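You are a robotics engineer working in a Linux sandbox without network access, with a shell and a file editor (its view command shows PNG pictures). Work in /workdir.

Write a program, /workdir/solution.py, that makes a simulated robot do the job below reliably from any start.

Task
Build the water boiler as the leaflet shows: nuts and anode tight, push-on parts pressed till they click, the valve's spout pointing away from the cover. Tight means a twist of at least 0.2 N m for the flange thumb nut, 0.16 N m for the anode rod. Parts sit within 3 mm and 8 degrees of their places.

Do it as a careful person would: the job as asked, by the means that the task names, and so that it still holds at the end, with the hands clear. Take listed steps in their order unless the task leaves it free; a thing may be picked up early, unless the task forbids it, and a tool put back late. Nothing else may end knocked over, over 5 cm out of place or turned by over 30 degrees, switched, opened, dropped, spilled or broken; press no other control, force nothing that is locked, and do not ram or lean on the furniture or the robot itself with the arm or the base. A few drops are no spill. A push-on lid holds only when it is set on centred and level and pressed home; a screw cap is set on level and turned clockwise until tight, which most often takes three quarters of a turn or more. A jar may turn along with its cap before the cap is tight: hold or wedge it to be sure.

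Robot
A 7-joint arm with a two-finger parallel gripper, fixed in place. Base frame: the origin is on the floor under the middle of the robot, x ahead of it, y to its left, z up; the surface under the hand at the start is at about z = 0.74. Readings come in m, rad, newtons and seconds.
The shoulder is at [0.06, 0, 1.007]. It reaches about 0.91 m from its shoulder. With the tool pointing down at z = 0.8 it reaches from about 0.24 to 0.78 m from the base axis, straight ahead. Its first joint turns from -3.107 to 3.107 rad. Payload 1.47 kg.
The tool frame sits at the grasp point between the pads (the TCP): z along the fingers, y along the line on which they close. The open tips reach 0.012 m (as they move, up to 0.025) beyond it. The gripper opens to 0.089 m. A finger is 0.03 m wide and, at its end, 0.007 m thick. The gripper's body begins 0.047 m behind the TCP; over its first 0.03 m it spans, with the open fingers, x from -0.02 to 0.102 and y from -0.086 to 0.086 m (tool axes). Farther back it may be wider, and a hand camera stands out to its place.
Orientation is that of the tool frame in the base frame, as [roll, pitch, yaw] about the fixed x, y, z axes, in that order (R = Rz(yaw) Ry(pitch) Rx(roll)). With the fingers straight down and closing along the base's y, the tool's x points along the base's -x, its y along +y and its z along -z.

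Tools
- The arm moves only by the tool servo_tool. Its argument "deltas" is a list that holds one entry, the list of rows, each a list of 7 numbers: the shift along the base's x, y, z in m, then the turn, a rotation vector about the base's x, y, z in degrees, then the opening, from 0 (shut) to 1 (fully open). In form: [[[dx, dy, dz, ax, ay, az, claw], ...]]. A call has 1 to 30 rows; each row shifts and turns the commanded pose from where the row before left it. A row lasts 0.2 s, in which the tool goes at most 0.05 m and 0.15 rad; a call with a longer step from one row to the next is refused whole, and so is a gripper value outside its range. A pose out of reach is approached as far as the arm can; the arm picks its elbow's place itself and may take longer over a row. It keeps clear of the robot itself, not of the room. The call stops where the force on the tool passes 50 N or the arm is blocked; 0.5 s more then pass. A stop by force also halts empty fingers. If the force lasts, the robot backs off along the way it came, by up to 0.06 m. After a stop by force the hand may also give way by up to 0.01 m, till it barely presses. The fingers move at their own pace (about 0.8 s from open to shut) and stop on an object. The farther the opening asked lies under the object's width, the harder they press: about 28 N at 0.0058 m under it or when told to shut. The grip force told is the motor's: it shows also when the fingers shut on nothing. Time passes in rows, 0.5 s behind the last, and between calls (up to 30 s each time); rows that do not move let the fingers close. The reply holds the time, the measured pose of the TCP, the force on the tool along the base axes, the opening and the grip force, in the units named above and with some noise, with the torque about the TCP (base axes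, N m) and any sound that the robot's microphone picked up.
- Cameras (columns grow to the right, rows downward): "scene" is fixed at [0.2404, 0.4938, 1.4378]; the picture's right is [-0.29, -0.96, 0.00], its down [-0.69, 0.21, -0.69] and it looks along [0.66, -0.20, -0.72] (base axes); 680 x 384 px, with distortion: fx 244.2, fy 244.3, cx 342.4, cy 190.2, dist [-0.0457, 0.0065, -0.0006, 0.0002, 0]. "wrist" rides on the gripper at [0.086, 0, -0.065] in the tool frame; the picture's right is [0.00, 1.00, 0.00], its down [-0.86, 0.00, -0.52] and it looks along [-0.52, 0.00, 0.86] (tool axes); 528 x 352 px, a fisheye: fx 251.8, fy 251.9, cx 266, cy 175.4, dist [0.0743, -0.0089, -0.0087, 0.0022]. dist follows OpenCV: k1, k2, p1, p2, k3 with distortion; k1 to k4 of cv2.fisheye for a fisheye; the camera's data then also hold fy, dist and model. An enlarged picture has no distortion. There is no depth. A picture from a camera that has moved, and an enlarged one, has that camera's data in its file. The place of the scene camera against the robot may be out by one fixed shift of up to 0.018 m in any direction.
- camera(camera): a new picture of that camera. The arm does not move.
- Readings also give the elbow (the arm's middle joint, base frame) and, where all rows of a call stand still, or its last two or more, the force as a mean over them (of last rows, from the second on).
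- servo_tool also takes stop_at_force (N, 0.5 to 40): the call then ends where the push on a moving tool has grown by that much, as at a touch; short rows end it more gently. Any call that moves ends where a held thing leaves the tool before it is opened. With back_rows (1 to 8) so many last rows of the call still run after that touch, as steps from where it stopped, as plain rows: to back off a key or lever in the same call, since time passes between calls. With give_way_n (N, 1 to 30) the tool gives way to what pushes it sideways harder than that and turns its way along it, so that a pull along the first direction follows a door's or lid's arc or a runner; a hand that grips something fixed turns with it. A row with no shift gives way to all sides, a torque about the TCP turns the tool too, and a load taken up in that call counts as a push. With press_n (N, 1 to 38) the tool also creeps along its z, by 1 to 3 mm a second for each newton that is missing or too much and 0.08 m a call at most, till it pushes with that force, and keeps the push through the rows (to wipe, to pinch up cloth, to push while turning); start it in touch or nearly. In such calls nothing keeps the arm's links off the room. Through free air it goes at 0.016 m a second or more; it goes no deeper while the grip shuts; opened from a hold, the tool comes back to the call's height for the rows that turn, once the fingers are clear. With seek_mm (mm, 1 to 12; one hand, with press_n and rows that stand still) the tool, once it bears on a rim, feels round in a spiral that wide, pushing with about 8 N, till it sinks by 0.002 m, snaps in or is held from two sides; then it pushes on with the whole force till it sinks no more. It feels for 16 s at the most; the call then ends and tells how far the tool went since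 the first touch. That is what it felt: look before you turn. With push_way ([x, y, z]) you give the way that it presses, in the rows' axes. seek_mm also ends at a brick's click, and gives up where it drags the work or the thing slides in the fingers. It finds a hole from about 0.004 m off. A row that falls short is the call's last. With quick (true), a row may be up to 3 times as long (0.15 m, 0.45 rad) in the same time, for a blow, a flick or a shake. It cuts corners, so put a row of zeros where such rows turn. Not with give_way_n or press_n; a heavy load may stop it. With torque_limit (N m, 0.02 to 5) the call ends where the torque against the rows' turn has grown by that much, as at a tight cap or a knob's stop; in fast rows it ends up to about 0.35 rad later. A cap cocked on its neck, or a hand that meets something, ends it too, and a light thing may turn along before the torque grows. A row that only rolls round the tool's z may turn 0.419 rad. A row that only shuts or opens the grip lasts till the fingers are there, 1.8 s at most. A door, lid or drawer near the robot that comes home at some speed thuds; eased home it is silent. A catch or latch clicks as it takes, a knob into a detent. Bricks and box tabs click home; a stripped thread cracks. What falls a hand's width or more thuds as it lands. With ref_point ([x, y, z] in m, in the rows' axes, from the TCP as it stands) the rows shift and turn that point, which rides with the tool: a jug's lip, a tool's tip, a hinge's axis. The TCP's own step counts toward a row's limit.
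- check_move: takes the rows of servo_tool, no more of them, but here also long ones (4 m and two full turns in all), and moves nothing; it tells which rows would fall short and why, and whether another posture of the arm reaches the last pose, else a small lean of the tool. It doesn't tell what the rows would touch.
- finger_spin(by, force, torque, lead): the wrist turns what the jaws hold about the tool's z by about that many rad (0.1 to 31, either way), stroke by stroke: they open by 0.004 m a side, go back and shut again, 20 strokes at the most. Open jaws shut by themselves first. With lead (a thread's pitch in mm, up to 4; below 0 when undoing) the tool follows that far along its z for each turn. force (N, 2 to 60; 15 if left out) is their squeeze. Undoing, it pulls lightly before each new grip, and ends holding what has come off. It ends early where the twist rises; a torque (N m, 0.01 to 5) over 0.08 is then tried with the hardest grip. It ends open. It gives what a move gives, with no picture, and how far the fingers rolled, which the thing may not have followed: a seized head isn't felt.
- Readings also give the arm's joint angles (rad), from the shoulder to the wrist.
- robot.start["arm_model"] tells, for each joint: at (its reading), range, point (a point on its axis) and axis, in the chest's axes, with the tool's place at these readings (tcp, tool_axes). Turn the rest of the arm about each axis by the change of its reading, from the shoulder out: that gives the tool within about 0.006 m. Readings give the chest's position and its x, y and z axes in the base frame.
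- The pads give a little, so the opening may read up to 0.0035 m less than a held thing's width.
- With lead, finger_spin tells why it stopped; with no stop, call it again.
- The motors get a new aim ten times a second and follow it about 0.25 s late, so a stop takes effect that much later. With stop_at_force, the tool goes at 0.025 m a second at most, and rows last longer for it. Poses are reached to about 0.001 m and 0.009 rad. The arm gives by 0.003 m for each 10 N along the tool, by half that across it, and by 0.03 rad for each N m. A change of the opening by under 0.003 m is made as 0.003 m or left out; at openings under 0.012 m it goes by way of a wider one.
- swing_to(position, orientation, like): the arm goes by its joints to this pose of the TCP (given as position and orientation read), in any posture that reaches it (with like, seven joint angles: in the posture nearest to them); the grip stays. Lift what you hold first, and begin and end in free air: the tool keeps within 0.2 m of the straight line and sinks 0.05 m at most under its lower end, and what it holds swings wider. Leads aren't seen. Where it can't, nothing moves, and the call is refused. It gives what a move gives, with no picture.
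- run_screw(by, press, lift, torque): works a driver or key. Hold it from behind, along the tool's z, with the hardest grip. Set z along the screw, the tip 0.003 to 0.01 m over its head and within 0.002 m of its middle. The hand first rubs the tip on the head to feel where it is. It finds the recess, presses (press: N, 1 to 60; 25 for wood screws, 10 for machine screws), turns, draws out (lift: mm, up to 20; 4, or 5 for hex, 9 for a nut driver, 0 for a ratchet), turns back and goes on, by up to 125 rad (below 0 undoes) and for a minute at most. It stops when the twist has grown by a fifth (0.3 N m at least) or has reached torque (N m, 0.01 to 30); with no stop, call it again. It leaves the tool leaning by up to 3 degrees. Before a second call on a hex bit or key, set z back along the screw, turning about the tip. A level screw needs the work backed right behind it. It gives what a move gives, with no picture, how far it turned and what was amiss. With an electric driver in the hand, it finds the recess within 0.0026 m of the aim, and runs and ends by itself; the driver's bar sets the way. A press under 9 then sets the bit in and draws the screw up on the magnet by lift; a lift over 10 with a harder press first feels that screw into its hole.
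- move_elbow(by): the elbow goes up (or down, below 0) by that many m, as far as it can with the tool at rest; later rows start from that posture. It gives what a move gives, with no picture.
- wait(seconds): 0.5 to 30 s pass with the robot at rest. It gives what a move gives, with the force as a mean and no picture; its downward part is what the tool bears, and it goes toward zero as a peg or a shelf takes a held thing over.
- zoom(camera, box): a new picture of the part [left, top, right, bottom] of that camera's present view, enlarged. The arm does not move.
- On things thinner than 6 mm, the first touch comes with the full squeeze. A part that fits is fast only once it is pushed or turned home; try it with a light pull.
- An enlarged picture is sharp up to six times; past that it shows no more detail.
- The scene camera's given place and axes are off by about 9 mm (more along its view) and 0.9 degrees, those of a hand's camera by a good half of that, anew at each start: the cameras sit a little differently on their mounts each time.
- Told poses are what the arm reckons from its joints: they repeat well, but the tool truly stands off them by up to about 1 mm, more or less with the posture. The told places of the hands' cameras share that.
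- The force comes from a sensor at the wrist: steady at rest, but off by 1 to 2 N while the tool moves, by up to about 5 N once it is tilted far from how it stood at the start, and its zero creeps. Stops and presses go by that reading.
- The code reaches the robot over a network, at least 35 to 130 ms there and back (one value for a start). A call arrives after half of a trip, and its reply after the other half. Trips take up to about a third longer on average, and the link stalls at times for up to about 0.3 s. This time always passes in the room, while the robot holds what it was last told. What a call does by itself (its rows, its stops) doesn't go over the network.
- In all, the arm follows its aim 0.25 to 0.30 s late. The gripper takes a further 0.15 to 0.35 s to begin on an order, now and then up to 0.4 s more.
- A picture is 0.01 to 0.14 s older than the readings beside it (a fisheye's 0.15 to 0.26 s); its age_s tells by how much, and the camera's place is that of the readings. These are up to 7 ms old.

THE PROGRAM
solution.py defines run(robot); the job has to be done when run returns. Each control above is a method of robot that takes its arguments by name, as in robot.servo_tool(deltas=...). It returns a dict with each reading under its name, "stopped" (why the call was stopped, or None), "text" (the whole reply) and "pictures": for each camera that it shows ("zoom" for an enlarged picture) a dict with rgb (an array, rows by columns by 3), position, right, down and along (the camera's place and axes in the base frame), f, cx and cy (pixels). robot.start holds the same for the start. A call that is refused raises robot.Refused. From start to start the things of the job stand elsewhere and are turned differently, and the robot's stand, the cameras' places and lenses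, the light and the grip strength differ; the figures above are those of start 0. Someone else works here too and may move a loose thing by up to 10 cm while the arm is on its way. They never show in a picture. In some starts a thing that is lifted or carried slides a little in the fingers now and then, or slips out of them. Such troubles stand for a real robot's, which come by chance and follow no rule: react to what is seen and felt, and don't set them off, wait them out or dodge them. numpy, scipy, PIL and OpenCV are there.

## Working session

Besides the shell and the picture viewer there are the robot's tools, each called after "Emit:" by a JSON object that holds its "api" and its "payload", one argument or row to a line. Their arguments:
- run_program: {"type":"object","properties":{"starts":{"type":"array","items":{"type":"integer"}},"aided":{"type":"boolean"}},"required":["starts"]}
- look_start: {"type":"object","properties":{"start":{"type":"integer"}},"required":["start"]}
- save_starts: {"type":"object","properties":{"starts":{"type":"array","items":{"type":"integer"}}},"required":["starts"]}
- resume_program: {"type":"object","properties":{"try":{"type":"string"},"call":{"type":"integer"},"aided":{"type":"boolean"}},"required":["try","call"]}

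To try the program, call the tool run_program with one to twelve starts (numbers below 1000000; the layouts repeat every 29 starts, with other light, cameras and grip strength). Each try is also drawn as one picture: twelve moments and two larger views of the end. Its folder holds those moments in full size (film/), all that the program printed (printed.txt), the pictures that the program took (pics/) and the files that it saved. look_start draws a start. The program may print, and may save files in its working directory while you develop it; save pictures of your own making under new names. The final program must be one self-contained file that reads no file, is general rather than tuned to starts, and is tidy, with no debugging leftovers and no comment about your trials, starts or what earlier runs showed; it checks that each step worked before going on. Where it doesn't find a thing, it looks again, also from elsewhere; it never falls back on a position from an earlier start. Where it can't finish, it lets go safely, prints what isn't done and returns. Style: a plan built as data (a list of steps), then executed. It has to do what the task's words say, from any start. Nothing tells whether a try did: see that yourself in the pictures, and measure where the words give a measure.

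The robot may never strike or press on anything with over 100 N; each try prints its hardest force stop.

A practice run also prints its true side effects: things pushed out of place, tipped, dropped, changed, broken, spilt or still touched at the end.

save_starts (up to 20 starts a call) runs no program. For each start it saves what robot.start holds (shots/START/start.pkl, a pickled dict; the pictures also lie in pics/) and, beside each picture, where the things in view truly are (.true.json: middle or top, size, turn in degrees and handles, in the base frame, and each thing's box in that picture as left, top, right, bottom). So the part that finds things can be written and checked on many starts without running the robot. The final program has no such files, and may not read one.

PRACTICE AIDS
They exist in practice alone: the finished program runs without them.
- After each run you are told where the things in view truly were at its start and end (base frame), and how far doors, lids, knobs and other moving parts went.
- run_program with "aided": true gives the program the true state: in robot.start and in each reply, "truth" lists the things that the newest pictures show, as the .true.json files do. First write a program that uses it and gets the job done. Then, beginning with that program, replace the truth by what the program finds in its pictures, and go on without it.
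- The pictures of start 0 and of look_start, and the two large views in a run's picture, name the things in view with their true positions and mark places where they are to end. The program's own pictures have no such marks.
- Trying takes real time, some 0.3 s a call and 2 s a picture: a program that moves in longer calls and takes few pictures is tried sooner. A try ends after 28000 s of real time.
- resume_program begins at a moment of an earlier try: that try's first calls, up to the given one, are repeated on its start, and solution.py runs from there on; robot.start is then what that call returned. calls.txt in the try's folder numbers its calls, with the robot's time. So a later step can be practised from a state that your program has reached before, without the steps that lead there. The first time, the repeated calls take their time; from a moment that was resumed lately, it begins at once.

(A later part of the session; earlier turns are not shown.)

```bash
cd /workdir && sed -i 's/min(ray @ ahead, -0.03)/max(ray @ ahead, 0.03)/' src/80_build.py && python3 - <<'E'
exec(open('/workdir/dev.py').read())
import collections
T=collections.defaultdict(list)
for s in (0,7,10,13,18):
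    D,picture=recs('017',s); seen=set()
    for r in D['rec']:
        if r['who']=='look_at_held' and r['n'] not in seen:
            seen.add(r['n']); p=picture(r); sh=SQUEEZED_GASKET if r['kind']=='gasket' else SHAPES[r['kind']]
            axes=turn(z=heading(p.tool[:3, 1]) - np.pi / 2); pads=UP*apply(inverse(r['pose'])@p.tool,0.018*UP)
            out,share=fit_shape([p],sh,r['pose'],(2,1,2.5,.5,1.5,3),axes,(),pads)
            d=(apply(out,pads)-apply(r['pose'],pads))@axes[:3,:3]/MM
            ray,ahead=apply(out,pads)-p.eye,axes[:3,0]
            o2=shift(*ray*((apply(r['pose'],pads)-apply(out,pads))@ahead)/max(ray@ahead,.03))@out
            T[r['kind']].append('%d:%d x%.1f z%.1f>%.1f a%.1f'%(s,share*100,d[0],d[2],(apply(o2,pads)-apply(r['pose'],pads))[2]/MM,turn_between(r['pose'],out)@axes[:3,1]/DEG))
for k,v in T.items(): print(k,' | '.join(v[:6]))
E
echo "PLAN[:]=PLAN[-4:]" > ex/r2.py; ./mk.sh ex/hook.py ex/r2.py
```

```text
gasket 0:76 x4.0 z-3.8>0.4 a-1.7 | 7:93 x1.8 z-1.3>0.5 a-0.7 | 10:95 x0.2 z0.8>1.0 a0.5 | 13:95 x-0.8 z1.3>0.5 a0.7 | 18:93 x0.5 z0.1>0.5 a0.3
element 0:80 x-0.6 z0.9>0.3 a-0.1 | 7:77 x0.4 z0.6>1.0 a-0.3 | 10:80 x0.4 z0.8>1.3 a0.3 | 13:80 x-0.4 z0.7>0.3 a0.1 | 18:86 x-0.1 z0.3>0.2 a0.5
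bush 0:96 x1.1 z0.4>1.6 a1.5 | 7:94 x1.8 z-0.8>1.1 a1.3 | 10:91 x1.9 z-0.9>0.6 a-1.3 | 13:94 x0.7 z0.1>0.6 a1.3 | 18:92 x1.4 z-0.6>0.8 a-0.5
nut 0:95 x-0.0 z1.1>1.1 a0.2 | 7:86 x0.5 z0.8>1.3 a-0.1 | 10:93 x0.2 z0.3>0.5 a0.2 | 13:96 x-0.2 z0.7>0.5 a0.5 | 18:91 x0.1 z-0.3>-0.2 a0.3
anode 0:94 x-1.4 z0.6>0.2 a-2.9 | 7:84 x1.2 z-3.7>-2.2 a2.0 | 7:83 x-0.1 z0.0>0.0 a0.2 | 10:95 x0.8 z-0.7>-0.7 a0.9 | 13:91 x-0.6 z-0.3>-0.3 a-1.6 | 18:50 x3.4 z-3.7>-1.3 a-2.1
thermostat 0:90 x0.0 z0.5>0.6 a-0.1 | 0:86 x1.1 z-1.9>-1.9 a-1.2 | 7:90 x0.7 z1.3>2.4 a-0.0 | 7:75 x0.7 z-0.2>-0.1 a0.2 | 10:87 x0.3 z0.9>1.2 a1.2 | 10:91 x-0.4 z0.4>0.4 a-1.3
anode cap 0:87 x0.1 z1.2>1.3 a-1.7 | 7:90 x0.9 z0.5>1.4 a-1.7 | 10:90 x0.6 z-0.4>0.2 a-0.8 | 13:84 x-0.5 z0.6>0.1 a-1.5 | 18:88 x-0.0 z0.2>0.2 a-1.5
cover 0:92 x-0.4 z-0.1>-0.9 a-0.2 | 7:78 x0.1 z-0.4>-0.3 a-0.1 | 10:81 x0.6 z-0.3>0.3 a0.0 | 13:90 x-0.5 z-0.8>-1.6 a0.1 | 18:87 x0.1 z-1.0>-0.8 a0.3
lamp 0:89 x-0.9 z-0.6>-0.9 a2.8 | 7:78 x3.4 z-1.2>-0.6 a3.7 | 10:87 x0.5 z-0.0>0.4 a-3.0 | 10:92 x0.6 z-0.6>-0.4 a2.2 | 13:63 x0.4 z0.5>0.9 a1.3 | 13:92 x1.0 z-0.8>-0.6 a2.5
knob 0:88 x-0.2 z1.3>1.0 a0.0 | 7:82 x0.3 z1.7>2.0 a0.1 | 10:91 x0.7 z-0.2>0.4 a-1.7 | 13:69 x0.0 z1.1>1.1 a-2.4 | 18:76 x0.6 z0.1>0.6 a-2.4
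blue collar 0:84 x-0.3 z0.9>0.5 a-0.6 | 0:71 x-0.5 z1.8>1.2 a-6.2 | 0:77 x-0.0 z0.4>0.4 a1.8 | 0:94 x0.2 z-0.2>0.1 a-0.4 | 7:80 x1.0 z0.1>1.1 a-1.0 | 10:88 x1.3 z-0.3>1.0 a-0.6
```

```bash
cd /workdir && sed -i 's/tries = \[(0, (2, 1, 2.5, 0.5, 1.5, 3)), /tries = [(0, (2, 1, 2.5, 0.5, 3 if self.held.kind in PEGS else 0.3, 3)), /' src/80_build.py && ./mk.sh ex/hook.py ex/r2.py
```

```text
(no output)
```

Emit:
{"api": "run_program", "payload": {
  "starts": [1,2,3,4,5,6],
  "aided": true
}}

```text
start 1: the program ran to its end; ended at 440 s after 291 calls; force stops 0; side effects: none; picture: runs/018_start1/film.png
truly, at the start (base frame, m): boiler tank middle [0.5, 0.242, 0.812], turned -53.0 degrees; flange gasket middle [0.622, -0.001, 0.746], turned 120.0 degrees; heating element middle [0.656, -0.215, 0.794], turned -51.0 degrees; insulating bush middle [0.226, 0.669, 0.746], turned -173.0 degrees; insulating bush middle [0.168, 0.327, 0.746], turned 146.0 degrees; insulating bush middle [0.306, 0.249, 0.746], turned 18.0 degrees; insulating bush middle [0.535, 0.599, 0.746], turned -7.0 degrees; red pipe collar middle [0.145, 0.47, 0.745], turned -46.0 degrees; blue pipe collar middle [0.287, 0.435, 0.745], turned -36.0 degrees; flange thumb nut middle [0.851, -0.024, 0.747], turned 2.0 degrees; flange thumb nut middle [0.691, -0.076, 0.747], turned -155.0 degrees; flange thumb nut middle [0.454, 0.017, 0.747], turned -77.0 degrees; flange thumb nut middle [0.701, 0.209, 0.747], turned 147.0 degrees; rod thermostat middle [0.384, 0.111, 0.759], turned -67.0 degrees; terminal cover middle [0.41, 0.507, 0.779], turned -148.0 degrees; thermostat knob middle [0.228, 0.367, 0.749], turned 154.0 degrees
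truly, at the end (base frame, m): boiler tank middle [0.499, 0.242, 0.812], turned -53.0 degrees; flange gasket middle [0.622, -0.001, 0.746], turned 120.0 degrees; heating element middle [0.656, -0.215, 0.794], turned -51.0 degrees; insulating bush middle [0.226, 0.669, 0.746], turned -173.0 degrees; insulating bush middle [0.168, 0.327, 0.746], turned 146.0 degrees; insulating bush middle [0.306, 0.249, 0.746], turned 18.0 degrees; insulating bush middle [0.535, 0.599, 0.746], turned -7.0 degrees; red pipe collar middle [0.612, 0.174, 0.845], turned 36.0 degrees; blue pipe collar middle [0.533, 0.114, 0.845], turned 145.0 degrees; flange thumb nut middle [0.851, -0.024, 0.747], turned 2.0 degrees; flange thumb nut middle [0.691, -0.076, 0.747], turned -155.0 degrees; flange thumb nut middle [0.454, 0.017, 0.747], turned -77.0 degrees; flange thumb nut middle [0.701, 0.209, 0.747], turned 147.0 degrees; rod thermostat middle [0.384, 0.111, 0.759], turned -67.0 degrees; terminal cover middle [0.41, 0.507, 0.779], turned -148.0 degrees; thermostat knob middle [0.228, 0.367, 0.749], turned 154.0 degrees

start 2: the program ran to its end; ended at 460 s after 317 calls; force stops 0; side effects: none; picture: runs/018_start2/film.png
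truly, at the start (base frame, m): boiler tank middle [0.425, 0.368, 0.812], turned -38.0 degrees; flange gasket middle [0.842, 0.047, 0.746], turned -99.0 degrees; heating element middle [0.655, -0.04, 0.794], turned -80.0 degrees; insulating bush middle [0.619, 0.377, 0.746], turned -147.0 degrees; insulating bush middle [0.483, 0.538, 0.746], turned 91.0 degrees; insulating bush middle [0.195, 0.451, 0.746], turned 59.0 degrees; insulating bush middle [0.151, 0.486, 0.746], turned 174.0 degrees; red pipe collar middle [0.137, 0.581, 0.745], turned -170.0 degrees; blue pipe collar middle [0.062, 0.728, 0.745], turned 67.0 degrees; flange thumb nut middle [0.206, 0.37, 0.747], turned -46.0 degrees; flange thumb nut middle [0.394, 0.106, 0.747], turned 147.0 degrees; flange thumb nut middle [0.503, 0.021, 0.747], turned 86.0 degrees; flange thumb nut middle [0.741, 0.101, 0.747], turned -143.0 degrees; rod thermostat middle [0.342, 0.184, 0.759], turned -163.0 degrees; terminal cover middle [0.283, 0.651, 0.779], turned 83.0 degrees; thermostat knob middle [0.017, 0.507, 0.749], turned 138.0 degrees
truly, at the end (base frame, m): boiler tank middle [0.425, 0.368, 0.812], turned -38.0 degrees; flange gasket middle [0.842, 0.047, 0.746], turned -99.0 degrees; heating element middle [0.655, -0.04, 0.794], turned -80.0 degrees; insulating bush middle [0.619, 0.377, 0.746], turned -147.0 degrees; insulating bush middle [0.483, 0.538, 0.746], turned 91.0 degrees; insulating bush middle [0.195, 0.451, 0.746], turned 59.0 degrees; insulating bush middle [0.151, 0.486, 0.746], turned 174.0 degrees; red pipe collar middle [0.552, 0.331, 0.845], turned 177.0 degrees; blue pipe collar middle [0.49, 0.253, 0.845], turned 28.0 degrees; flange thumb nut middle [0.206, 0.37, 0.747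], turned -46.0 degrees; flange thumb nut middle [0.394, 0.106, 0.747], turned 147.0 degrees; flange thumb nut middle [0.503, 0.021, 0.747], turned 86.0 degrees; rod thermostat middle [0.342, 0.184, 0.759], turned -163.0 degrees; terminal cover middle [0.283, 0.651, 0.779], turned 83.0 degrees; thermostat knob middle [0.017, 0.507, 0.749], turned 138.0 degrees; anode rod middle [0.596, 0.104, 0.752], turned -36.0 degrees

start 3: the program ran to its end; ended at 470 s after 321 calls; force stops 1, the hardest at 50 N; side effects: none; picture: runs/018_start3/film.png
truly, at the start (base frame, m): boiler tank middle [0.495, -0.085, 0.812], turned -91.0 degrees; flange gasket middle [0.348, -0.249, 0.746], turned -104.0 degrees; heating element middle [0.347, -0.503, 0.794], turned -88.0 degrees; insulating bush middle [0.316, -0.091, 0.746], turned 56.0 degrees; insulating bush middle [0.403, 0.132, 0.746], turned -174.0 degrees; insulating bush middle [0.562, 0.316, 0.746], turned 99.0 degrees; insulating bush middle [0.579, 0.222, 0.746], turned 46.0 degrees; red pipe collar middle [0.356, 0.004, 0.745], turned -27.0 degrees; blue pipe collar middle [0.435, 0.469, 0.745], turned 48.0 degrees; flange thumb nut middle [0.663, -0.192, 0.747], turned -57.0 degrees; flange thumb nut middle [0.366, -0.145, 0.747], turned -92.0 degrees; flange thumb nut middle [0.506, -0.535, 0.747], turned -154.0 degrees; flange thumb nut middle [0.453, -0.575, 0.747], turned 33.0 degrees; rod thermostat middle [0.381, -0.35, 0.759], turned -180.0 degrees; terminal cover middle [0.682, 0.069, 0.779], turned -92.0 degrees; thermostat knob middle [0.529, 0.137, 0.749], turned 11.0 degrees
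truly, at the end (base frame, m): boiler tank middle [0.495, -0.085, 0.812], turned -91.0 degrees; flange gasket middle [0.348, -0.249, 0.746], turned -104.0 degrees; heating element middle [0.347, -0.503, 0.794], turned -88.0 degrees; insulating bush middle [0.316, -0.091, 0.746], turned 56.0 degrees; insulating bush middle [0.403, 0.132, 0.746], turned -174.0 degrees; insulating bush middle [0.562, 0.316, 0.746], turned 99.0 degrees; insulating bush middle [0.579, 0.222, 0.746], turned 46.0 degrees; red pipe collar middle [0.544, -0.208, 0.845], turned 108.0 degrees; blue pipe collar middle [0.444, -0.207, 0.845], turned 18.0 degrees; flange thumb nut middle [0.663, -0.192, 0.747], turned -57.0 degrees; flange thumb nut middle [0.366, -0.145, 0.747], turned -92.0 degrees; flange thumb nut middle [0.506, -0.535, 0.747], turned -154.0 degrees; flange thumb nut middle [0.453, -0.575, 0.747], turned 33.0 degrees; rod thermostat middle [0.381, -0.35, 0.759], turned -180.0 degrees; terminal cover middle [0.682, 0.069, 0.779], turned -92.0 degrees; thermostat knob middle [0.529, 0.137, 0.749], turned 11.0 degrees

start 4: the program ran to its end; ended at 430 s after 273 calls; force stops 0; side effects: none; picture: runs/018_start4/film.png
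truly, at the start (base frame, m): boiler tank middle [0.419, 0.453, 0.812], turned -56.0 degrees; flange gasket middle [0.394, 0.14, 0.746], turned 162.0 degrees; heating element middle [0.615, 0.06, 0.794], turned -68.0 degrees; insulating bush middle [0.148, 0.782, 0.746], turned -1.0 degrees; insulating bush middle [0.272, 0.301, 0.746], turned 47.0 degrees; insulating bush middle [0.172, 0.365, 0.746], turned 32.0 degrees; insulating bush middle [0.145, 0.52, 0.746], turned -69.0 degrees; red pipe collar middle [0.046, 0.516, 0.745], turned 67.0 degrees; blue pipe collar middle [0.172, 0.632, 0.745], turned -41.0 degrees; flange thumb nut middle [0.69, 0.262, 0.747], turned -139.0 degrees; flange thumb nut middle [0.726, 0.126, 0.747], turned 130.0 degrees; flange thumb nut middle [0.487, 0.17, 0.747], turned -15.0 degrees; flange thumb nut middle [0.53, 0.225, 0.747], turned 39.0 degrees; rod thermostat middle [0.659, 0.372, 0.759], turned -165.0 degrees; terminal cover middle [0.253, 0.693, 0.779], turned -44.0 degrees; thermostat knob middle [0.099, 0.464, 0.749], turned -117.0 degrees
truly, at the end (base frame, m): boiler tank middle [0.419, 0.453, 0.812], turned -56.0 degrees; flange gasket middle [0.394, 0.14, 0.746], turned 162.0 degrees; heating element middle [0.615, 0.06, 0.794], turned -68.0 degrees; insulating bush middle [0.148, 0.782, 0.746], turned -1.0 degrees; insulating bush middle [0.272, 0.301, 0.746], turned 47.0 degrees; insulating bush middle [0.172, 0.365, 0.746], turned 32.0 degrees; insulating bush middle [0.145, 0.52, 0.746], turned -69.0 degrees; red pipe collar middle [0.529, 0.379, 0.845], turned 26.0 degrees; blue pipe collar middle [0.445, 0.323, 0.845], turned 131.0 degrees; flange thumb nut middle [0.69, 0.262, 0.747], turned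 -139.0 degrees; flange thumb nut middle [0.726, 0.126, 0.747], turned 130.0 degrees; flange thumb nut middle [0.487, 0.17, 0.747], turned -15.0 degrees; flange thumb nut middle [0.53, 0.225, 0.747], turned 39.0 degrees; rod thermostat middle [0.659, 0.372, 0.759], turned -165.0 degrees; terminal cover middle [0.253, 0.693, 0.779], turned -44.0 degrees; thermostat knob middle [0.099, 0.464, 0.749], turned -117.0 degrees

start 5: the program ran to its end; ended at 487 s after 328 calls; force stops 0; side effects: none; picture: runs/018_start5/film.png
truly, at the start (base frame, m): boiler tank middle [0.477, 0.067, 0.812], turned -86.0 degrees; flange gasket middle [0.318, -0.149, 0.746], turned 163.0 degrees; heating element middle [0.367, -0.358, 0.794], turned -93.0 degrees; insulating bush middle [0.455, 0.408, 0.746], turned -165.0 degrees; insulating bush middle [0.321, 0.176, 0.746], turned -101.0 degrees; insulating bush middle [0.41, 0.441, 0.746], turned -42.0 degrees; insulating bush middle [0.278, 0.39, 0.746], turned -150.0 degrees; blue pipe collar middle [0.296, 0.285, 0.745], turned -158.0 degrees; flange thumb nut middle [0.64, -0.122, 0.747], turned -172.0 degrees; flange thumb nut middle [0.635, -0.05, 0.747], turned -157.0 degrees; flange thumb nut middle [0.327, 0.033, 0.747], turned -58.0 degrees; flange thumb nut middle [0.61, -0.422, 0.747], turned -91.0 degrees; rod thermostat middle [0.469, -0.248, 0.759], turned -89.0 degrees; terminal cover middle [0.589, 0.351, 0.779], turned -116.0 degrees; thermostat knob middle [0.327, 0.125, 0.749], turned 143.0 degrees; anode rod middle [0.609, -0.23, 0.751], turned 19.0 degrees
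truly, at the end (base frame, m): boiler tank middle [0.474, 0.066, 0.812], turned -88.0 degrees; flange gasket middle [0.318, -0.149, 0.746], turned 163.0 degrees; heating element middle [0.367, -0.358, 0.794], turned -93.0 degrees; insulating bush middle [0.455, 0.408, 0.746], turned -165.0 degrees; insulating bush middle [0.321, 0.176, 0.746], turned -101.0 degrees; insulating bush middle [0.41, 0.441, 0.746], turned -42.0 degrees; insulating bush middle [0.278, 0.39, 0.746], turned -150.0 degrees; red pipe collar middle [0.53, -0.054, 0.845], turned 109.0 degrees; blue pipe collar middle [0.43, -0.058, 0.845], turned -94.0 degrees; flange thumb nut middle [0.64, -0.122, 0.747], turned -172.0 degrees; flange thumb nut middle [0.635, -0.05, 0.747], turned -157.0 degrees; flange thumb nut middle [0.327, 0.033, 0.747], turned -58.0 degrees; flange thumb nut middle [0.61, -0.422, 0.747], turned -91.0 degrees; rod thermostat middle [0.469, -0.248, 0.759], turned -89.0 degrees; thermostat knob middle [0.327, 0.125, 0.749], turned 143.0 degrees; anode rod middle [0.609, -0.23, 0.751], turned 19.0 degrees

start 6: the program ran to its end; ended at 444 s after 289 calls; force stops 0; side effects: none; picture: runs/018_start6/film.png
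truly, at the start (base frame, m): boiler tank middle [0.457, 0.309, 0.812], turned -52.0 degrees; flange gasket middle [0.585, -0.032, 0.746], turned -85.0 degrees; heating element middle [0.654, -0.133, 0.794], turned -58.0 degrees; insulating bush middle [0.397, 0.169, 0.746], turned 170.0 degrees; insulating bush middle [0.322, 0.498, 0.746], turned 9.0 degrees; insulating bush middle [0.161, 0.45, 0.746], turned 169.0 degrees; insulating bush middle [0.295, 0.752, 0.746], turned -36.0 degrees; red pipe collar middle [0.153, 0.556, 0.745], turned -114.0 degrees; blue pipe collar middle [0.045, 0.621, 0.745], turned 85.0 degrees; flange thumb nut middle [0.517, 0.055, 0.747], turned -39.0 degrees; flange thumb nut middle [0.773, 0.105, 0.747], turned 127.0 degrees; flange thumb nut middle [0.411, 0.088, 0.747], turned 52.0 degrees; flange thumb nut middle [0.822, -0.011, 0.747], turned -146.0 degrees; rod thermostat middle [0.604, 0.389, 0.759], turned -100.0 degrees; terminal cover middle [0.39, 0.654, 0.779], turned 48.0 degrees; thermostat knob middle [0.21, 0.601, 0.749], turned 25.0 degrees
truly, at the end (base frame, m): boiler tank middle [0.457, 0.309, 0.812], turned -52.0 degrees; flange gasket middle [0.585, -0.032, 0.746], turned -85.0 degrees; heating element middle [0.654, -0.133, 0.794], turned -58.0 degrees; insulating bush middle [0.397, 0.169, 0.746], turned 170.0 degrees; insulating bush middle [0.322, 0.498, 0.746], turned 9.0 degrees; insulating bush middle [0.161, 0.45, 0.746], turned 169.0 degrees; insulating bush middle [0.295, 0.752, 0.746], turned -36.0 degrees; red pipe collar middle [0.572, 0.245, 0.845], turned -76.0 degrees; blue pipe collar middle [0.493, 0.183, 0.845], turned 92.0 degrees; flange thumb nut middle [0.517, 0.055, 0.747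], turned -39.0 degrees; flange thumb nut middle [0.773, 0.105, 0.747], turned 127.0 degrees; flange thumb nut middle [0.411, 0.088, 0.747], turned 52.0 degrees; flange thumb nut middle [0.822, -0.011, 0.747], turned -146.0 degrees; rod thermostat middle [0.604, 0.389, 0.759], turned -100.0 degrees; terminal cover middle [0.39, 0.654, 0.779], turned 48.0 degrees; thermostat knob middle [0.21, 0.601, 0.749], turned 25.0 degrees
```

```bash
cd /workdir; ./tr.sh 018; grep -h "INSPECT" runs/018*/log.txt; ./lg.sh 018 5 "=== pipe cap" | grep -v nudge
```

```text
1: The boiler is built.
2: The boiler is built.
  TROUBLE[254] the valve is no longer where it was [attempt, fetch, take]
3: The boiler is built.
4: The boiler is built.
  TROUBLE[231] the valve is no longer where it was [attempt, fetch, take]
5: The boiler is built.
  TROUBLE[162] the red collar has swung in the fingers [attempt, insert]
  TROUBLE[185] the fingers did not close on the red collar as they should [attempt, fetch, take]
6: The boiler is built.
  TROUBLE[214] the valve is not in the fingers [fetch, restage, set_down, glide, check_hold]
    [215]  {stop_at_force: 15} f [-0.1, 0.5, 0.2] w 0.0137 0.0 | stopped in row 1: the held thing left the tool
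  TROUBLE[250] the fingers met something on the way to the valve [attempt, fetch, take]
   INSPECT blue collar dz -1.0 tilt 0.0 share 0.87 colour 0.95 truth d[ 0. -0. -0.] tilt 0 yaw 145.0 z [100, 111]
   INSPECT red collar dz -0.9 tilt 0.3 share 0.86 colour 0.95 truth d[-1. -0. -0.] tilt 0 yaw 36.0 z [100, 111]
   INSPECT pipe cap dz 0.7 tilt 1.5 share 0.68 colour 0.82 
   INSPECT valve dz 0.5 tilt 0.8 share 0.90 colour 0.88 
   INSPECT blue collar dz -1.1 tilt 1.0 share 0.92 colour 0.95 truth d[ 1.  0. -1.] tilt 0 yaw 28.0 z [100, 111]
   INSPECT red collar dz -0.8 tilt 0.5 share 0.87 colour 0.98 truth d[ 2. -0. -0.] tilt 0 yaw 177.0 z [100, 111]
   INSPECT pipe cap dz 0.9 tilt 1.5 share 0.77 colour 0.75 
   INSPECT valve dz 0.4 tilt 0.3 share 0.88 colour 0.89 
   INSPECT blue collar dz -0.3 tilt 2.0 share 0.91 colour 0.93 truth d[ 0. -0. -1.] tilt 0 yaw 18.0 z [100, 111]
   INSPECT red collar dz -1.0 tilt 0.2 share 0.87 colour 0.99 truth d[ 1. -0. -1.] tilt 0 yaw 108.0 z [100, 111]
   INSPECT pipe cap dz 0.9 tilt 1.2 share 0.70 colour 0.80 
   INSPECT valve dz 0.1 tilt 0.5 share 0.90 colour 0.88 
   INSPECT blue collar dz 0.1 tilt 2.9 share 0.54 colour 0.93 truth d[ 0. -1. -1.] tilt 0 yaw 131.0 z [100, 111]
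   INSPECT red collar dz -0.4 tilt 0.6 share 0.84 colour 0.98 truth d[ 1.  0. -1.] tilt 0 yaw 26.0 z [100, 111]
   INSPECT pipe cap dz 0.8 tilt 2.6 share 0.73 colour 0.66 
   INSPECT valve dz -0.7 tilt 1.2 share 0.92 colour 0.86 
   INSPECT blue collar dz -1.1 tilt 1.2 share 0.77 colour 0.94 truth d[-0.  1. -1.] tilt 0 yaw -93.0 z [100, 111]
   INSPECT red collar dz -0.6 tilt 2.1 share 0.87 colour 0.94 truth d[ 0.  1. -0.] tilt 0 yaw 110.0 z [100, 111]
   INSPECT pipe cap dz 0.4 tilt 2.1 share 0.62 colour 0.77 
   INSPECT valve dz -1.5 tilt 1.9 share 0.87 colour 0.88 
   INSPECT blue collar dz -0.7 tilt 0.4 share 0.83 colour 0.96 truth d[-1.  0. -1.] tilt 0 yaw 92.0 z [100, 111]
   INSPECT red collar dz -1.1 tilt 0.5 share 0.86 colour 0.97 truth d[ 0.  1. -1.] tilt 0 yaw -76.0 z [100, 111]
   INSPECT pipe cap dz 0.2 tilt 1.3 share 0.70 colour 0.65 
   INSPECT valve dz -0.1 tilt 1.2 share 0.84 colour 0.80 
=== pipe cap [213] t 319.3 cpu 45
 take[219] pipe cap at [0.376 0.494 0.753] tilt 0 lean 0 0 roll 0.0 cost 0.6 w 30.2 46.2 grip [ 0. 0. 34.3] 
 fit[223] take pipe cap d [-0.7 -1. 0.7] [0. 0. 0.] 0.69
 held w 0.03 21.7 f [ 0.1 0.1 -0.1] q [ 0.99 0.61 0.02 1.74 -0.01 0.78 -0.03]
 fit[233] look_at_held pipe cap d [-2.5 0.2 -0.6] [-0.6 0.8 -0.4] 0.76
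 fit[234] look_at_tank tank d [-0.5 0.3 -1.2] [-0.1 0.2 -0.1] 0.79
 fit[234] look_at_tank tank d [-0.5 0.2 -1.3] [-0.1 0.2 -0.2] 0.78
 fit[233] sight gasket d [ 0.5 -0.2 -0.3] [-0. 0. 0.] 0.73
 [236] sv {'stop_at_force': 5} f [-0.5, 0.3, 1.6] w 0.03 22.1 | stopped in row 6 touch
 foot [122.1 49.7 116.5]
 release[247] foot [121.6 49.7 112.3] tilt 0.2 f [ 2.5 -0.1 1.4] 
 [254] sv {'stop_at_force': 5} f [-0.1, 0.0, 0.7] w 0.0 22.0 | stopped in row 10 touch
 [260] sv {} f [-5.3, 0.9, 24.2] w 0.0 22.3 | heard: snap 
 fit[265] look_at_tank tank d [-0.8 0.5 -1.4] [-0.1 0.1 -0.2] 0.77
 fit[265] look_at_tank tank d [-0.8 0.5 -1.4] [-0.1 0.1 -0.2] 0.77
 fit[266] inspect pipe cap d [0. 0.1 0.4] [ 0. -2.2 0. ] 0.62
 INSPECT pipe cap dz 0.4 tilt 2.1 share 0.62 colour 0.77 
The pipe cap is in place.
=== valve [266] t 392.3 cpu 48
 take[271] valve at [0.362 0.361 0.752] tilt 90 lean 60 -30 roll 0.17 cost 5.1 w 21.8 37.8 grip [16.4 -0. 66.2] 
 fit[275] take valve d [-1.7 -2. -0.4] [ 9.2 -0.5 -4.9] 0.78
 held w 0.0221 21.7 f [-2. 0.5 -0.3] q [ 0.78 0.5 0.59 2.34 -1.59 1.29 2.51]
 fit[285] look_at_held valve d [0.4 1. 0. ] [ 1.1 1.9 -4.8] 0.64
 fit[285] look_at_held valve d [-2.3 -1.3 -1.8] [ 2.1 -0.2 -1.8] 0.54
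 fit[285] look_at_held valve d [1. 2. 0.1] [15. -9.9 -3.6] 0.66
 fit[285] look_at_held valve d [-3.7 -2.9 -2.8] [-12.5 10.9 0.8] 0.45
 fit[285] look_at_held valve d [4.2 4. 2.9] [ 3.3 -2.5 2.1] 0.43
 fit[285] look_at_held valve d [-3.1 -3.4 0.2] [11. -8.3 -3.3] 0.32
 fit[285] look_at_held valve d [ 2.1 2. -0.3] [-11.1 8.4 3.2] 0.41
 fit[285] look_at_held valve d [ 1.7 2.2 -0.3] [ 3.9 -3.2 -2.1] 0.4
 [287] sv {'stop_at_force': 4} f [2.0, 0.1, -1.3] w 0.0221 21.5 | stopped in row 4 touch
 foot [-323. -90.8 -0.3]
 release[287] foot [-323. -90.8 -0.3] tilt 0.3 f [ 2. 0.1 -1.3] 
 take[295] valve at [0.364 0.373 0.768] tilt 0 lean 0 0 roll 0.0 cost 0.7 w 30.0 46.0 grip [-0. 0. 46.3] 
 fit[299] take valve d [ 0. -0.7 0.2] [ 0. 0. -0.7] 0.82
 held w 0.03 21.5 f [-0.2 0. -1.1] q [ 0.88 0.31 0.01 2.18 -0. 0.65 -0.65]
 fit[308] look_at_held valve d [ 0.2 -0.3 0.9] [ 0.4 0.1 -0.1] 0.83
 fit[309] look_at_tank tank d [0.4 2.2 0. ] [ 0. 0. -0.1] 0.83
 fit[309] look_at_tank tank d [0.4 2.3 0. ] [ 0. 0. -0.1] 0.83
 fit[308] sight gasket d [ 0.5 0.5 -0.4] [-0. -0. 0.] 0.81
 [311] sv {'stop_at_force': 5} f [-0.7, 0.2, 1.7] w 0.03 22.0 | stopped in row 5 touch
 foot [119.5 -49. 126.7]
 [312] sv {'press_n': 8, 'seek_mm': 3} f [0.3, 0.2, 0.2] w 0.0295 21.7 | went: [-0.0011, 0.0009, -0.0066] / stopped in row 10: it sank and bears again, or is held from two sides
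 foot [119.6 -49.6 119.3]
 [313] sv {'stop_at_force': 5} f [-0.1, 0.4, 0.1] w 0.0295 21.8 | stopped in row 2 touch
 foot [119.6 -49.6 119. ]
 [321] sv {} f [6.1, -0.6, -3.8] w 0.0295 22.5 | heard: snap 
 foot [118.9 -52.9 111.6]
 release[322] foot [118.9 -52.9 111.6] tilt 1.3 f [-0.4 -0.1 3. ] 
 fit[326] look_at_tank tank d [-2.9 2.2 -0.1] [ 0. 0. -0.8] 0.82
 fit[326] look_at_tank tank d [-3. 2.2 -0.1] [ 0.1 0. -0.8] 0.82
 fit[327] inspect valve d [-0.4 0.2 -1.3] [-1.9 -0.3 1.2] 0.87
 INSPECT valve dz -1.5 tilt 1.9 share 0.87 colour 0.88 
The valve is in place.
The boiler is built.
```

```bash
cd /workdir && cp -al runs/018_* keep/; ./lg.sh 018 5 "=== red" "=== pipe cap" | cut -c1-170; ./lg.sh 018 5 "\[313\]" "release" 
```

```text
=== red collar [131] t 185.0 cpu 31
 take[136] red collar at [0.613 0.172 0.745] tilt 0 lean 0 0 roll 0.0 cost 1.3 w 36.0 52.0 grip [ 0. 0. 26.4] truth d[-1. 1. -0.] tilt 0 yaw -158.0 z [0, 11]
 fit[140] take red collar d [-1.2 -0.8 -0.8] [0. 0. 0.] 0.75
 held w 0.0355 17.2 f [-0.2 0. -0.1] q [ 0.22 0.61 0.09 1.78 -0.07 0.76 -0.17]
 fit[149] look_at_held red collar d [-0. -0.7 -0.3] [-0.1 0. 0.1] 0.9
 fit[150] look_at_tank tank d [ 0.7 -1.4 0.2] [ 0. -0.1 -0.1] 0.85
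 fit[150] look_at_tank tank d [ 0.8 -1.3 0.1] [-0. -0. -0.1] 0.83
 fit[149] sight gasket d [-0.2 0.4 -0.1] [-0. 0. -0.] 0.89
 [152] sv {'stop_at_force': 5} f [-0.1, 0.0, 0.1] w 0.0352 15.9 | stopped in row 4 touch
 foot [123.5 50.6 129.9]
 [153] sv {'press_n': 8, 'seek_mm': 3} f [-1.6, -0.8, 1.5] w 0.0348 15.5 | went: [-0.0013, -0.0001, -0.001] / stopped in row 10: it sank and bears again, or is held from 
 foot [123.2 49.9 124.3]
 [154] sv {'stop_at_force': 5} f [-0.2, -0.6, 0.5] w 0.0348 15.5 | stopped in row 2 touch
 foot [123.3 50. 124.3]
 [155] sv {'press_n': 8, 'seek_mm': 3} f [-3.9, -1.5, 1.7] w 0.0348 15.2 | went: [-0.0022, -0.0009, -0.0006] / stopped in row 10: it sank and bears again, or is held from
 foot [124.1 48.2 123.8]
 nudge [-0.7 -0.2 0.8] -> [-1.7 -1.4 -0.4] z 892.2
 fit[161] look_at_held red collar d [-1.7 -4.2 1.3] [-0.1 0.5 0.1] 0.38
 fit[161] look_at_held red collar d [-0.2 -0.2 1. ] [-14.7 6.9 1.1] 0.71
 fit[162] look_at_tank tank d [-1.6 -2.6 -0.1] [-0. -0.2 -0.5] 0.84
 fit[162] look_at_tank tank d [-1.6 -2.6 -0.2] [ 0. -0.2 -0.5] 0.84
 fit[161] sight gasket d [-0.1 0.1 -0. ] [-0. -0. 0.] 0.83
TROUBLE[162] the red collar has swung in the fingers ['build', 'persist', '<lambda>', 'attempt', 'insert']
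red collar: the red collar has swung in the fingers.
 fit[167] look_at_held red collar d [ 0.1 0. -0.1] [-0. 0.2 -0.1] 0.73
 release[169] foot [-80.4 152.4 2.8] tilt 0.2 f [ 0.4 -0.3 0.5] truth d[-1. 0. 0.] tilt 1 yaw -46.0 z [4, 16]
 take[176] red collar at [0.618 0.159 0.745] tilt 0 lean 0 0 roll 0.0 cost 1.3 w 36.0 52.0 grip [-0. -0. 26.4] truth d[-1. 0. -0.] tilt 0 yaw -46.0 z [0, 11]
 fit[180] take red collar d [-0.9 -0.5 -0.8] [0. 0. 0.] 0.76
TROUBLE[185] the fingers did not close on the red collar as they should ['<lambda>', 'attempt', 'fetch', 'g', 'take']
red collar: the fingers did not close on the red collar as they should.
 take[190] red collar at [0.639 0.102 0.745] tilt 0 lean 10 10 roll 0.0 cost 3.4 w 36.0 52.0 grip [-5. 0. 28.3] truth d[-2. 0. -0.] tilt 0 yaw -43.0 z [0, 11]
 fit[194] take red collar d [-1.2 1.3 -0.4] [ 0. 0. -0.] 0.8
 held w 0.036 21.6 f [ 0.4 -0.3 -0.3] q [ 0.35 0.73 -0.18 1.55 0.01 1.01 2.48]
 fit[203] look_at_held red collar d [ 0.1 -0.3 -0.7] [ 0.1 -0. -0. ] 0.74
 fit[204] look_at_tank tank d [-2.4 -2.9 -1. ] [-0.1 -0. -0.6] 0.83
 fit[204] look_at_tank tank d [-2.5 -2.9 -1.1] [-0.1 -0. -0.6] 0.83
 fit[203] sight gasket d [ 0.1 -0.1 -0. ] [-0. -0. -0.] 0.61
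 [206] sv {'stop_at_force': 5} f [-1.0, -0.3, 0.3] w 0.036 22.2 | stopped in row 4 touch
 foot [122.1 49.7 129.2]
 [207] sv {'press_n': 8, 'seek_mm': 3} f [-1.2, 0.0, 1.1] w 0.0355 21.6 | went: [-0.0008, -0.0005, -0.0264] / stopped in row 10: it sank and bears again, or is held from 
 foot [122.4 49.5 97.5]
 [208] sv {'stop_at_force': 5} f [-1.1, -0.2, 0.9] w 0.0355 22.1 | stopped in row 1 touch
 foot [122.5 49.7 97.5]
 release[208] foot [122.5 49.7 97.5] tilt 1.3 f [-1.1 -0.2 0.9] truth d[1. 1. 2.] tilt 0 yaw 110.0 z [100, 111]
 fit[212] look_at_tank tank d [-0.1 -0.1 -1.3] [-0.1 -0. -0. ] 0.82
 fit[212] look_at_tank tank d [-0.2 -0.2 -1.3] [-0.1 -0. -0.1] 0.82
 fit[213] inspect red collar d [ 0.2 -0.5 -0.6] [ 0.7 -1.9 0. ] 0.87
 INSPECT red collar dz -0.6 tilt 2.1 share 0.87 colour 0.94 truth d[ 0. 1. -0.] tilt 0 yaw 110.0 z [100, 111]
The red collar is in place.
=== pipe cap [213] t 319.3 cpu 45
 [313] sv {'stop_at_force': 5} f [-0.1, 0.4, 0.1] w 0.0295 21.8 | stopped in row 2 touch
 foot [119.6 -49.6 119. ]
 nudge [-0.1 0.1 -2.5] -> [-2.6 0.1 5.6] z 905.9
 nudge [-0.5 0. -2.5] -> [-4.3 0.1 9.7] z 905.8
 nudge [-0.9 0. -2.5] -> [-4.2 0.3 14. ] z 905.3
 nudge [-0.8 0.1 -2.5] -> [-4.1 -0.9 16.9] z 904.8
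 nudge [-0.8 -0.2 -2.5] -> [-2.7 1.6 18.9] z 903.9
 nudge [-0.5 0.3 -2.5] -> [-4.4 1.7 22.2] z 903.4
 nudge [-0.9 0.3 -2.5] -> [-3.7 -0.4 22.9] z 901.5
 [321] sv {} f [6.1, -0.6, -3.8] w 0.0295 22.5 | heard: snap 
 foot [118.9 -52.9 111.6]
 nudge [-0.7 -0.1 10.3] -> [ 5.9 -0.7 -3. ] z 898.5
 nudge [ 1.2 -0.1 -1.4] -> [-0.6 -0.2 3.8] z 898.5
 release[322] foot [118.9 -52.9 111.6] tilt 1.3 f [-0.4 -0.1 3. ] 
```

```bash
cd /workdir && ./lg.sh 018 6 "=== valve" | grep -v nudge| cut -c1-170;  for s in 2 4; do ./lg.sh 018 $s "=== valve" | grep -E "take|release|TROU"| cut -c1-170; done; grep -B8 -A3 -E "N\b" runs/018_start3/log.txt | cut -c1-330 | head -30
```

```text
=== valve [194] t 283.6 cpu 38
 take[199] valve at [0.139 0.738 0.752] tilt 91 lean 60 -31 roll -0.0 cost 5.1 w 21.8 37.8 grip [17.1 0. 65.8] 
 fit[203] take valve d [ 0.6 -0.4 -0. ] [-6.4 5.1 0.4] 0.79
 held w 0.0218 27.4 f [ 0.2 0.2 -0.2] q [ 0.65 1.19 0.85 1.46 0.55 0.51 -1.88]
 fit[213] look_at_held valve d [-1.3 -0.6 -0.4] [ 0.3 0.4 -5.9] 0.74
TROUBLE[214] the valve is not in the fingers ['fetch', 'restage', 'set_down', 'glide', 'check_hold']
valve: the valve is not in the fingers.
 [215] sv {'stop_at_force': 15} f [-0.1, 0.5, 0.2] w 0.0137 0.0 | stopped in row 1: the held thing left the tool
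 take[221] valve at [0.073 0.562 0.752] tilt 89 lean -30 59 roll 0.17 cost 5.1 w 30.0 46.0 grip [-21.9 -0. 40.2] 
 fit[225] take valve d [ 0.9 -0.3 0.5] [-1.8 -2.2 -0.5] 0.71
 held w 0.03 27.3 f [ 0.7 0.1 -0.8] q [ 1.4 0.42 0.22 2.15 -1.27 0.48 -0.91]
 fit[235] look_at_held valve d [ 0.8 -1.2 -1.5] [-0.1 0.1 1.8] 0.39
 fit[235] look_at_held valve d [-0.6 -0.5 0.9] [-0.9 10.3 1.5] 0.64
 fit[235] look_at_held valve d [ 4.1 0.2 -4.1] [-0.2 3. 1.1] 0.44
 fit[235] look_at_held valve d [-4.3 -0.9 -4.3] [ 0.6 -7.9 -1. ] 0.6
 fit[235] look_at_held valve d [ 5.1 0.3 -5.3] [ 0.1 -3. -3.7] 0.3
 fit[235] look_at_held valve d [-6. -1.1 -3.1] [ 0.9 -11.1 3.5] 0.52
 fit[235] look_at_held valve d [ 5. -0.1 -7.4] [-1.4 13.4 1.5] 0.35
 fit[235] look_at_held valve d [ 4. 0.7 -6.1] [ 1. -14.4 0.3] 0.38
 [237] sv {'stop_at_force': 4} f [-0.3, 0.2, 0.4] w 0.03 27.6 | stopped in row 4 touch
 foot [-433. -118.4 4.4]
 release[237] foot [-433. -118.4 4.4] tilt 0.0 f [-0.3 0.2 0.4] 
 take[244] valve at [0.103 0.59 0.768] tilt 0 lean 0 0 roll 0.0 cost 0.7 w 30.0 46.0 grip [ 0. 0. 46.3] 
 fit[248] take valve d [ 0.3 -0. 0.1] [0. 0. 1.2] 0.72
 [250] sv {'stop_at_force': 7} f [0.0, -0.4, 1.9] w 0.0464 0.6 | stopped in row 10 touch
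TROUBLE[250] the fingers met something on the way to the valve ['<lambda>', 'attempt', 'fetch', 'g', 'take']
valve: the fingers met something on the way to the valve.
 take[256] valve at [0.103 0.59 0.768] tilt 0 lean 0 0 roll 0.0 cost 0.7 w 30.0 46.0 grip [ 0. 0. 46.3] 
 fit[260] take valve d [1.8 0.6 0.4] [ 0. 0. -11.1] 0.79
 held w 0.03 28.0 f [ 0.2 -0.1 -0.9] q [ 1.24 0.62 0.29 1.73 -0.23 0.84 -0.04]
 fit[270] look_at_held valve d [ 0.3 -0.3 0.1] [-0. 0. 2.8] 0.8
 fit[271] look_at_tank tank d [ 1.2 0.8 -0.5] [ 0. -0. -0.1] 0.87
 fit[271] look_at_tank tank d [ 1.3 0.8 -0.6] [ 0. 0. -0.1] 0.87
 fit[270] sight gasket d [ 0.3 -0.2 -0.2] [-0. 0. -0.] 0.77
 [273] sv {'stop_at_force': 5} f [1.2, 0.2, -5.3] w 0.03 27.7 | stopped in row 5 touch
 foot [122.6 -48.3 123. ]
 [274] sv {'press_n': 8, 'seek_mm': 3} f [0.1, -0.2, -1.3] w 0.03 27.3 | went: [-0.0012, -0.0007, -0.0022] / stopped in row 10: it sank and bears again, or is held from t
 foot [122.6 -48.3 117.9]
 [275] sv {'stop_at_force': 5} f [0.0, 0.1, 0.3] w 0.03 27.8 | stopped in row 2 touch
 foot [122.6 -48.3 117.8]
 [280] sv {} f [-0.3, -0.6, 13.1] w 0.03 27.8 | heard: snap 
 foot [122.6 -48.1 113.9]
 release[283] foot [122.6 -48.2 113.9] tilt 1.7 f [ 2.5 1.4 -0.3] 
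 fit[287] look_at_tank tank d [ 1. 0.8 -0.5] [ 0.1 -0. -0.1] 0.9
 fit[287] look_at_tank tank d [ 1.1 0.9 -0.5] [ 0.1 -0. -0.1] 0.89
 fit[288] inspect valve d [-0.2 -0. -0. ] [-0.1 -1.2 1.7] 0.84
 INSPECT valve dz -0.1 tilt 1.2 share 0.84 colour 0.80 
The valve is in place.
The boiler is built.
 take[203] valve at [-0.038 0.605 0.751] tilt 89 lean 0 0 roll -0.17 cost 0.9 w 30.0 46.0 grip [-21. 0. 22.7] 
 fit[207] take valve d [ 0.1 -0.5 0.4] [-1.2 0.1 -0. ] 0.84
 release[219] foot [-513.1 -15.5 14.8] tilt 88.8 f [ 0.3 -0.7 0.2] 
 take[227] valve at [0.04 0.68 0.752] tilt 91 lean 50 -41 roll 0.17 cost 4.3 w 30.0 46.0 grip [13.7 -0. 47.2] 
 fit[231] take valve d [ 1. -0.1 -1.1] [-4.8 -0.9 0.1] 0.82
 release[243] foot [-385.6 -34. 0.4] tilt 0.1 f [-0.3 0.2 0.5] 
 take[250] valve at [0.106 0.584 0.768] tilt 0 lean 0 0 roll 0.0 cost 0.6 w 30.0 46.0 grip [ 0. -0. 46.3] 
 fit[254] take valve d [ 0.2 1.4 -0. ] [ 0. 0. -0.6] 0.01
TROUBLE[254] the valve is no longer where it was ['<lambda>', 'attempt', 'fetch', 'g', 'take']
 take[259] valve at [-0.015 0.634 0.752] tilt 90 lean -30 60 roll -0.17 cost 5.1 w 30.0 46.0 grip [-22.1 0. 37.9] 
 fit[263] take valve d [0.8 0.2 0.6] [-0.6 -0.2 -0.5] 0.81
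 release[275] foot [-402.4 -46. 0.3] tilt 0.4 f [ 0.5 -0.1 -0.4] 
 take[282] valve at [0.074 0.585 0.768] tilt 0 lean 0 0 roll 0.0 cost 0.7 w 30.0 46.0 grip [-0. -0. 46.3] 
 fit[286] take valve d [-0. -0.4 0.2] [0. 0. 4.1] 0.82
 release[311] foot [120.9 -50.2 114.2] tilt 0.2 f [ 1.6 2. -0.7] 
 take[203] valve at [0.048 0.781 0.753] tilt 94 lean 60 -34 roll 0.17 cost 4.4 w 30.0 46.0 grip [11.8 -0. 50.6] 
 fit[207] take valve d [-1.3 -0.7 0.4] [-5.9 -8.3 -0.2] 0.65
 release[219] foot [-304.8 -230.2 0.6] tilt 0.2 f [-0.2 0.3 0. ] 
 take[227] valve at [0.066 0.584 0.768] tilt 0 lean 0 0 roll 0.0 cost 0.7 w 30.0 46.0 grip [-0. 0. 46.3] 
 fit[231] take valve d [-0.3 0.6 -0. ] [ 0. 0. -0.5] 0.04
TROUBLE[231] the valve is no longer where it was ['<lambda>', 'attempt', 'fetch', 'g', 'take']
 take[236] valve at [0.011 0.596 0.768] tilt 0 lean 0 0 roll 0.0 cost 0.7 w 30.0 46.0 grip [ 0. -0. 46.3] 
 fit[240] take valve d [ 0.6 -0.4 1.2] [ 0. 0. -0.2] 0.76
 release[267] foot [122.7 -50.7 113.6] tilt 1.0 f [0. 0.3 0.5] 
  [308] servo_tool {'stop_at_force': 5} t 454.1 p [0.4444, -0.2075, 0.9393] f [-0.5, 0.1, 0.7] tq [0.03, -0.02, 0.0] w 0.0 22.2 | stopped in row 11: the force on the tool changed by as much as was asked; the commanded pose now lies on the row's line, as far along as the tool got 
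      nudge [-0.1  0.  -2.5] -> [-1.5  0.4  3.7] z 939.3
      nudge [-0.3  0.1 -2.5] -> [-4.1  1.8  9.4] z 939.3
      nudge [-0.8  0.4 -2.5] -> [-3.9  1.9 12.4] z 939.3
      nudge [-0.8  0.4 -2.5] -> [-4.   2.5 17. ] z 939.2
      nudge [-0.8  0.5 -2.5] -> [-3.3  2.4 19.9] z 939.2
      nudge [-0.7  0.5 -2.5] -> [-3.3  1.2 24. ] z 939.2
      nudge [-0.7  0.2 -2.5] -> [-5.   1.9 27.8] z 939.1
  [316] servo_tool {} t 463.9 p [0.4428, -0.2048, 0.9347] f [-0.8, 0.0, 2.0] tq [0.09, 0.15, -0.01] w 0.0 22.1 | heard: snap / stops so far: 1, the hardest at 50 N / stopped in row 3: the force on the tool passed its limit at 50 N (the readings are from after the stop); the commanded pose is now the measured one 
      nudge [-1.   0.4 -2.5] -> [-1.  -0.1  2.1] z 934.7
  [317] servo_tool {} t 465.4 p [0.4426, -0.2051, 0.9647] f [0.3, -0.2, -0.1] tq [0.03, 0.04, -0.02] w 0.0 21.7 | stops so far: 1, the hardest at 50 N 
  [318] servo_tool {} t 466.8 p [0.4426, -0.2052, 0.9646] f [0.2, 0.0, -0.2] tq [0.0, 0.04, -0.02] w 0.05 0.1 | stops so far: 1, the hardest at 50 N 
   fit[319] look_at_tank tank d [ 0.9 -0.  -0.2] [-0.  0.  0.] 0.84
   fit[319] look_at_tank tank d [ 0.9 -0.  -0.2] [-0.  0.  0.] 0.85
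   fit[320] inspect valve d [-0.4 -0.2  0. ] [ 0.5  0.1 -1.8] 0.9
   INSPECT valve dz 0.1 tilt 0.5 share 0.90 colour 0.88 
The valve is in place.
  [321] servo_tool {'stop_at_force': 15} t 470.3 p [0.4427, -0.2053, 1.0147] f [-0.4, -0.4, -0.1] tq [0.06, -0.05, -0.01] w 0.05 0.1 | stops so far: 1, the hardest at 50 N 
The boiler is built.
```

```bash
cd /workdir
grep -h -A1 "stop_at_force': 5" runs/018_start*/log.txt | grep foot | awk '{print $NF}' | tr '\n' ' '
cat > /tmp/e.py <<'E'
from ed import *
sub('src/70_plan.py',('''    loose: float ''','''    captive: float    # from where on it cannot fall off any more
    loose: float '''))
swap('src/70_plan.py','PLAN = [','HOVER =','''PLAN = [
    Step("gasket", FLANGE, 106, 103, 100, 100),
    Step("element", FLANGE, 113, 66, 43, 43, turns=4),
    *[Step("bush", stud, 144, 137, 116, 116) for stud in STUDS],
    *[Step("nut", stud, 144, 139, 135, 128, "screw", torque=0.3, pitch=1.25) for stud in STUDS],
    Step("anode", ANODE_BOSS, 107, 75, 44, 33.5, "screw", torque=0.25, pitch=1.75),
    Step("thermostat", FLANGE, 137.5, 90, 54.5, 53.5, "click"),
    Step("anode cap", ANODE_BOSS, 122.5, 112, 101, 100, "click"),
    Step("cover", FLANGE, 191, 108, 101, 100, "click", turns=4),
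    Step("lamp", LAMP_HOLDER, 110, 105, 101, 100.5, "click"),
    Step("knob", FLANGE, 191, 185, 181, 180, "click"),
    Step("blue collar", COLD_PIPE, 134, 127, 100, 100),
    Step("red collar", HOT_PIPE, 134, 127, 100, 100),
    Step("pipe cap", HOT_PIPE, 134, 126, 116.5, 115.5, "click"),
    Step("valve", COLD_PIPE, 134, 124, 119, 114, "click", turns=1),
]
''')
sub('src/70_plan.py',('''                    yield cost, tool, width, bearing''','''                    if self.thing.kind == "valve" and tilt(self.thing.pose) < 20 * DEG:
                        cost += 2 * abs(closing @ self.thing.pose[:3, 0])   # the fingers keep well clear of the spout
                    yield cost, tool, width, bearing'''))
swap('src/80_build.py','''            for _ in range(3):
                self.lower((foot()''','''            self.rise((step.entry + HOVER''','''            seeks = 0
            while seeks < 3:
                before = foot()
                self.lower((before - step.home + 4) * MM)
                if step.has_entered(foot()) or before - 1.5 < foot() < step.captive:
                    return
                if foot() > before - 1.5:
                    arm.rows([STILL] * 10, press_n=8, seek_mm=3, push_way=[0, 0, -1])
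                    self.check_hold()
                    seeks += 1 if foot() < before - 2 else 2
                arm.relax()
''')
swap('src/80_build.py','''        arm, start = self.arm, self.arm.pose[2, 3]''','''    def come_over''','''        arm, start, aside = self.arm, self.arm.pose[2, 3], np.zeros(2)
        for _ in range(20):
            if self.has_clicked() or arm.push[2] > HARDEST_PRESS or start - arm.pose[2, 3] > (4 if self.held else 12) * MM:
                break
            yielding = (arm.push * GIVE)[:2]
            arm.nudge(np.r_[yielding, -np.clip((HARDEST_PRESS - arm.push[2]) / 5, 1.3, 2.5) * MM])
            aside = np.zeros(2) if arm.stopped else aside + yielding
        arm.nudge(np.r_[-aside, max(arm.push[2], 0) * GIVE[2]])
        arm.relax()

''')
E
python3 /tmp/e.py && ./mk.sh ex/hook.py
```

```text
130.2] 124.9] 98.3] 99.1] 131.7] 115.3] 130.6] 119.4] 98.8] ] 99.1] 116.9] 126.1] 119.5] 99.3] 128.9] 99.1] ] 131.5] 120.3] 130.9] 122.8] 100.2] 99.4] 116.8] 130.3] 119.3] 99.3] 129.9] 124.3] 129.2] 97.5] 116.5] 126.7] ] 98.9] 100.2] 131.6] 116.1] ] 117.8] 
```

```bash
cd /workdir && cat > /tmp/e.py <<'E'
from ed import *
sub('src/80_build.py',('''                if step.has_entered(foot()) or before - 1.5 < foot() < step.captive:
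                    return
''','''                if step.has_entered(foot()) or before - 1.5 < foot() < step.captive:
                    return step.has_entered(foot())
'''),('''            self.insert(step, target)
            if step.fastening == "click" and tilt(arm.pose) > 155 * DEG:
                self.press()
            self.release()
            self.rise(0.04)
''','''            entered = self.insert(step, target)
            if entered and step.fastening == "click" and tilt(arm.pose) > 155 * DEG:
                self.press()
            self.release()
            self.rise(0.04)
            if not entered and not self.is_on_place(step, thing):
                raise Trouble(f"the {step.part} is caught on its way")
'''))
E
python3 /tmp/e.py && ./mk.sh ex/hook.py
```

```text
(no output)
```

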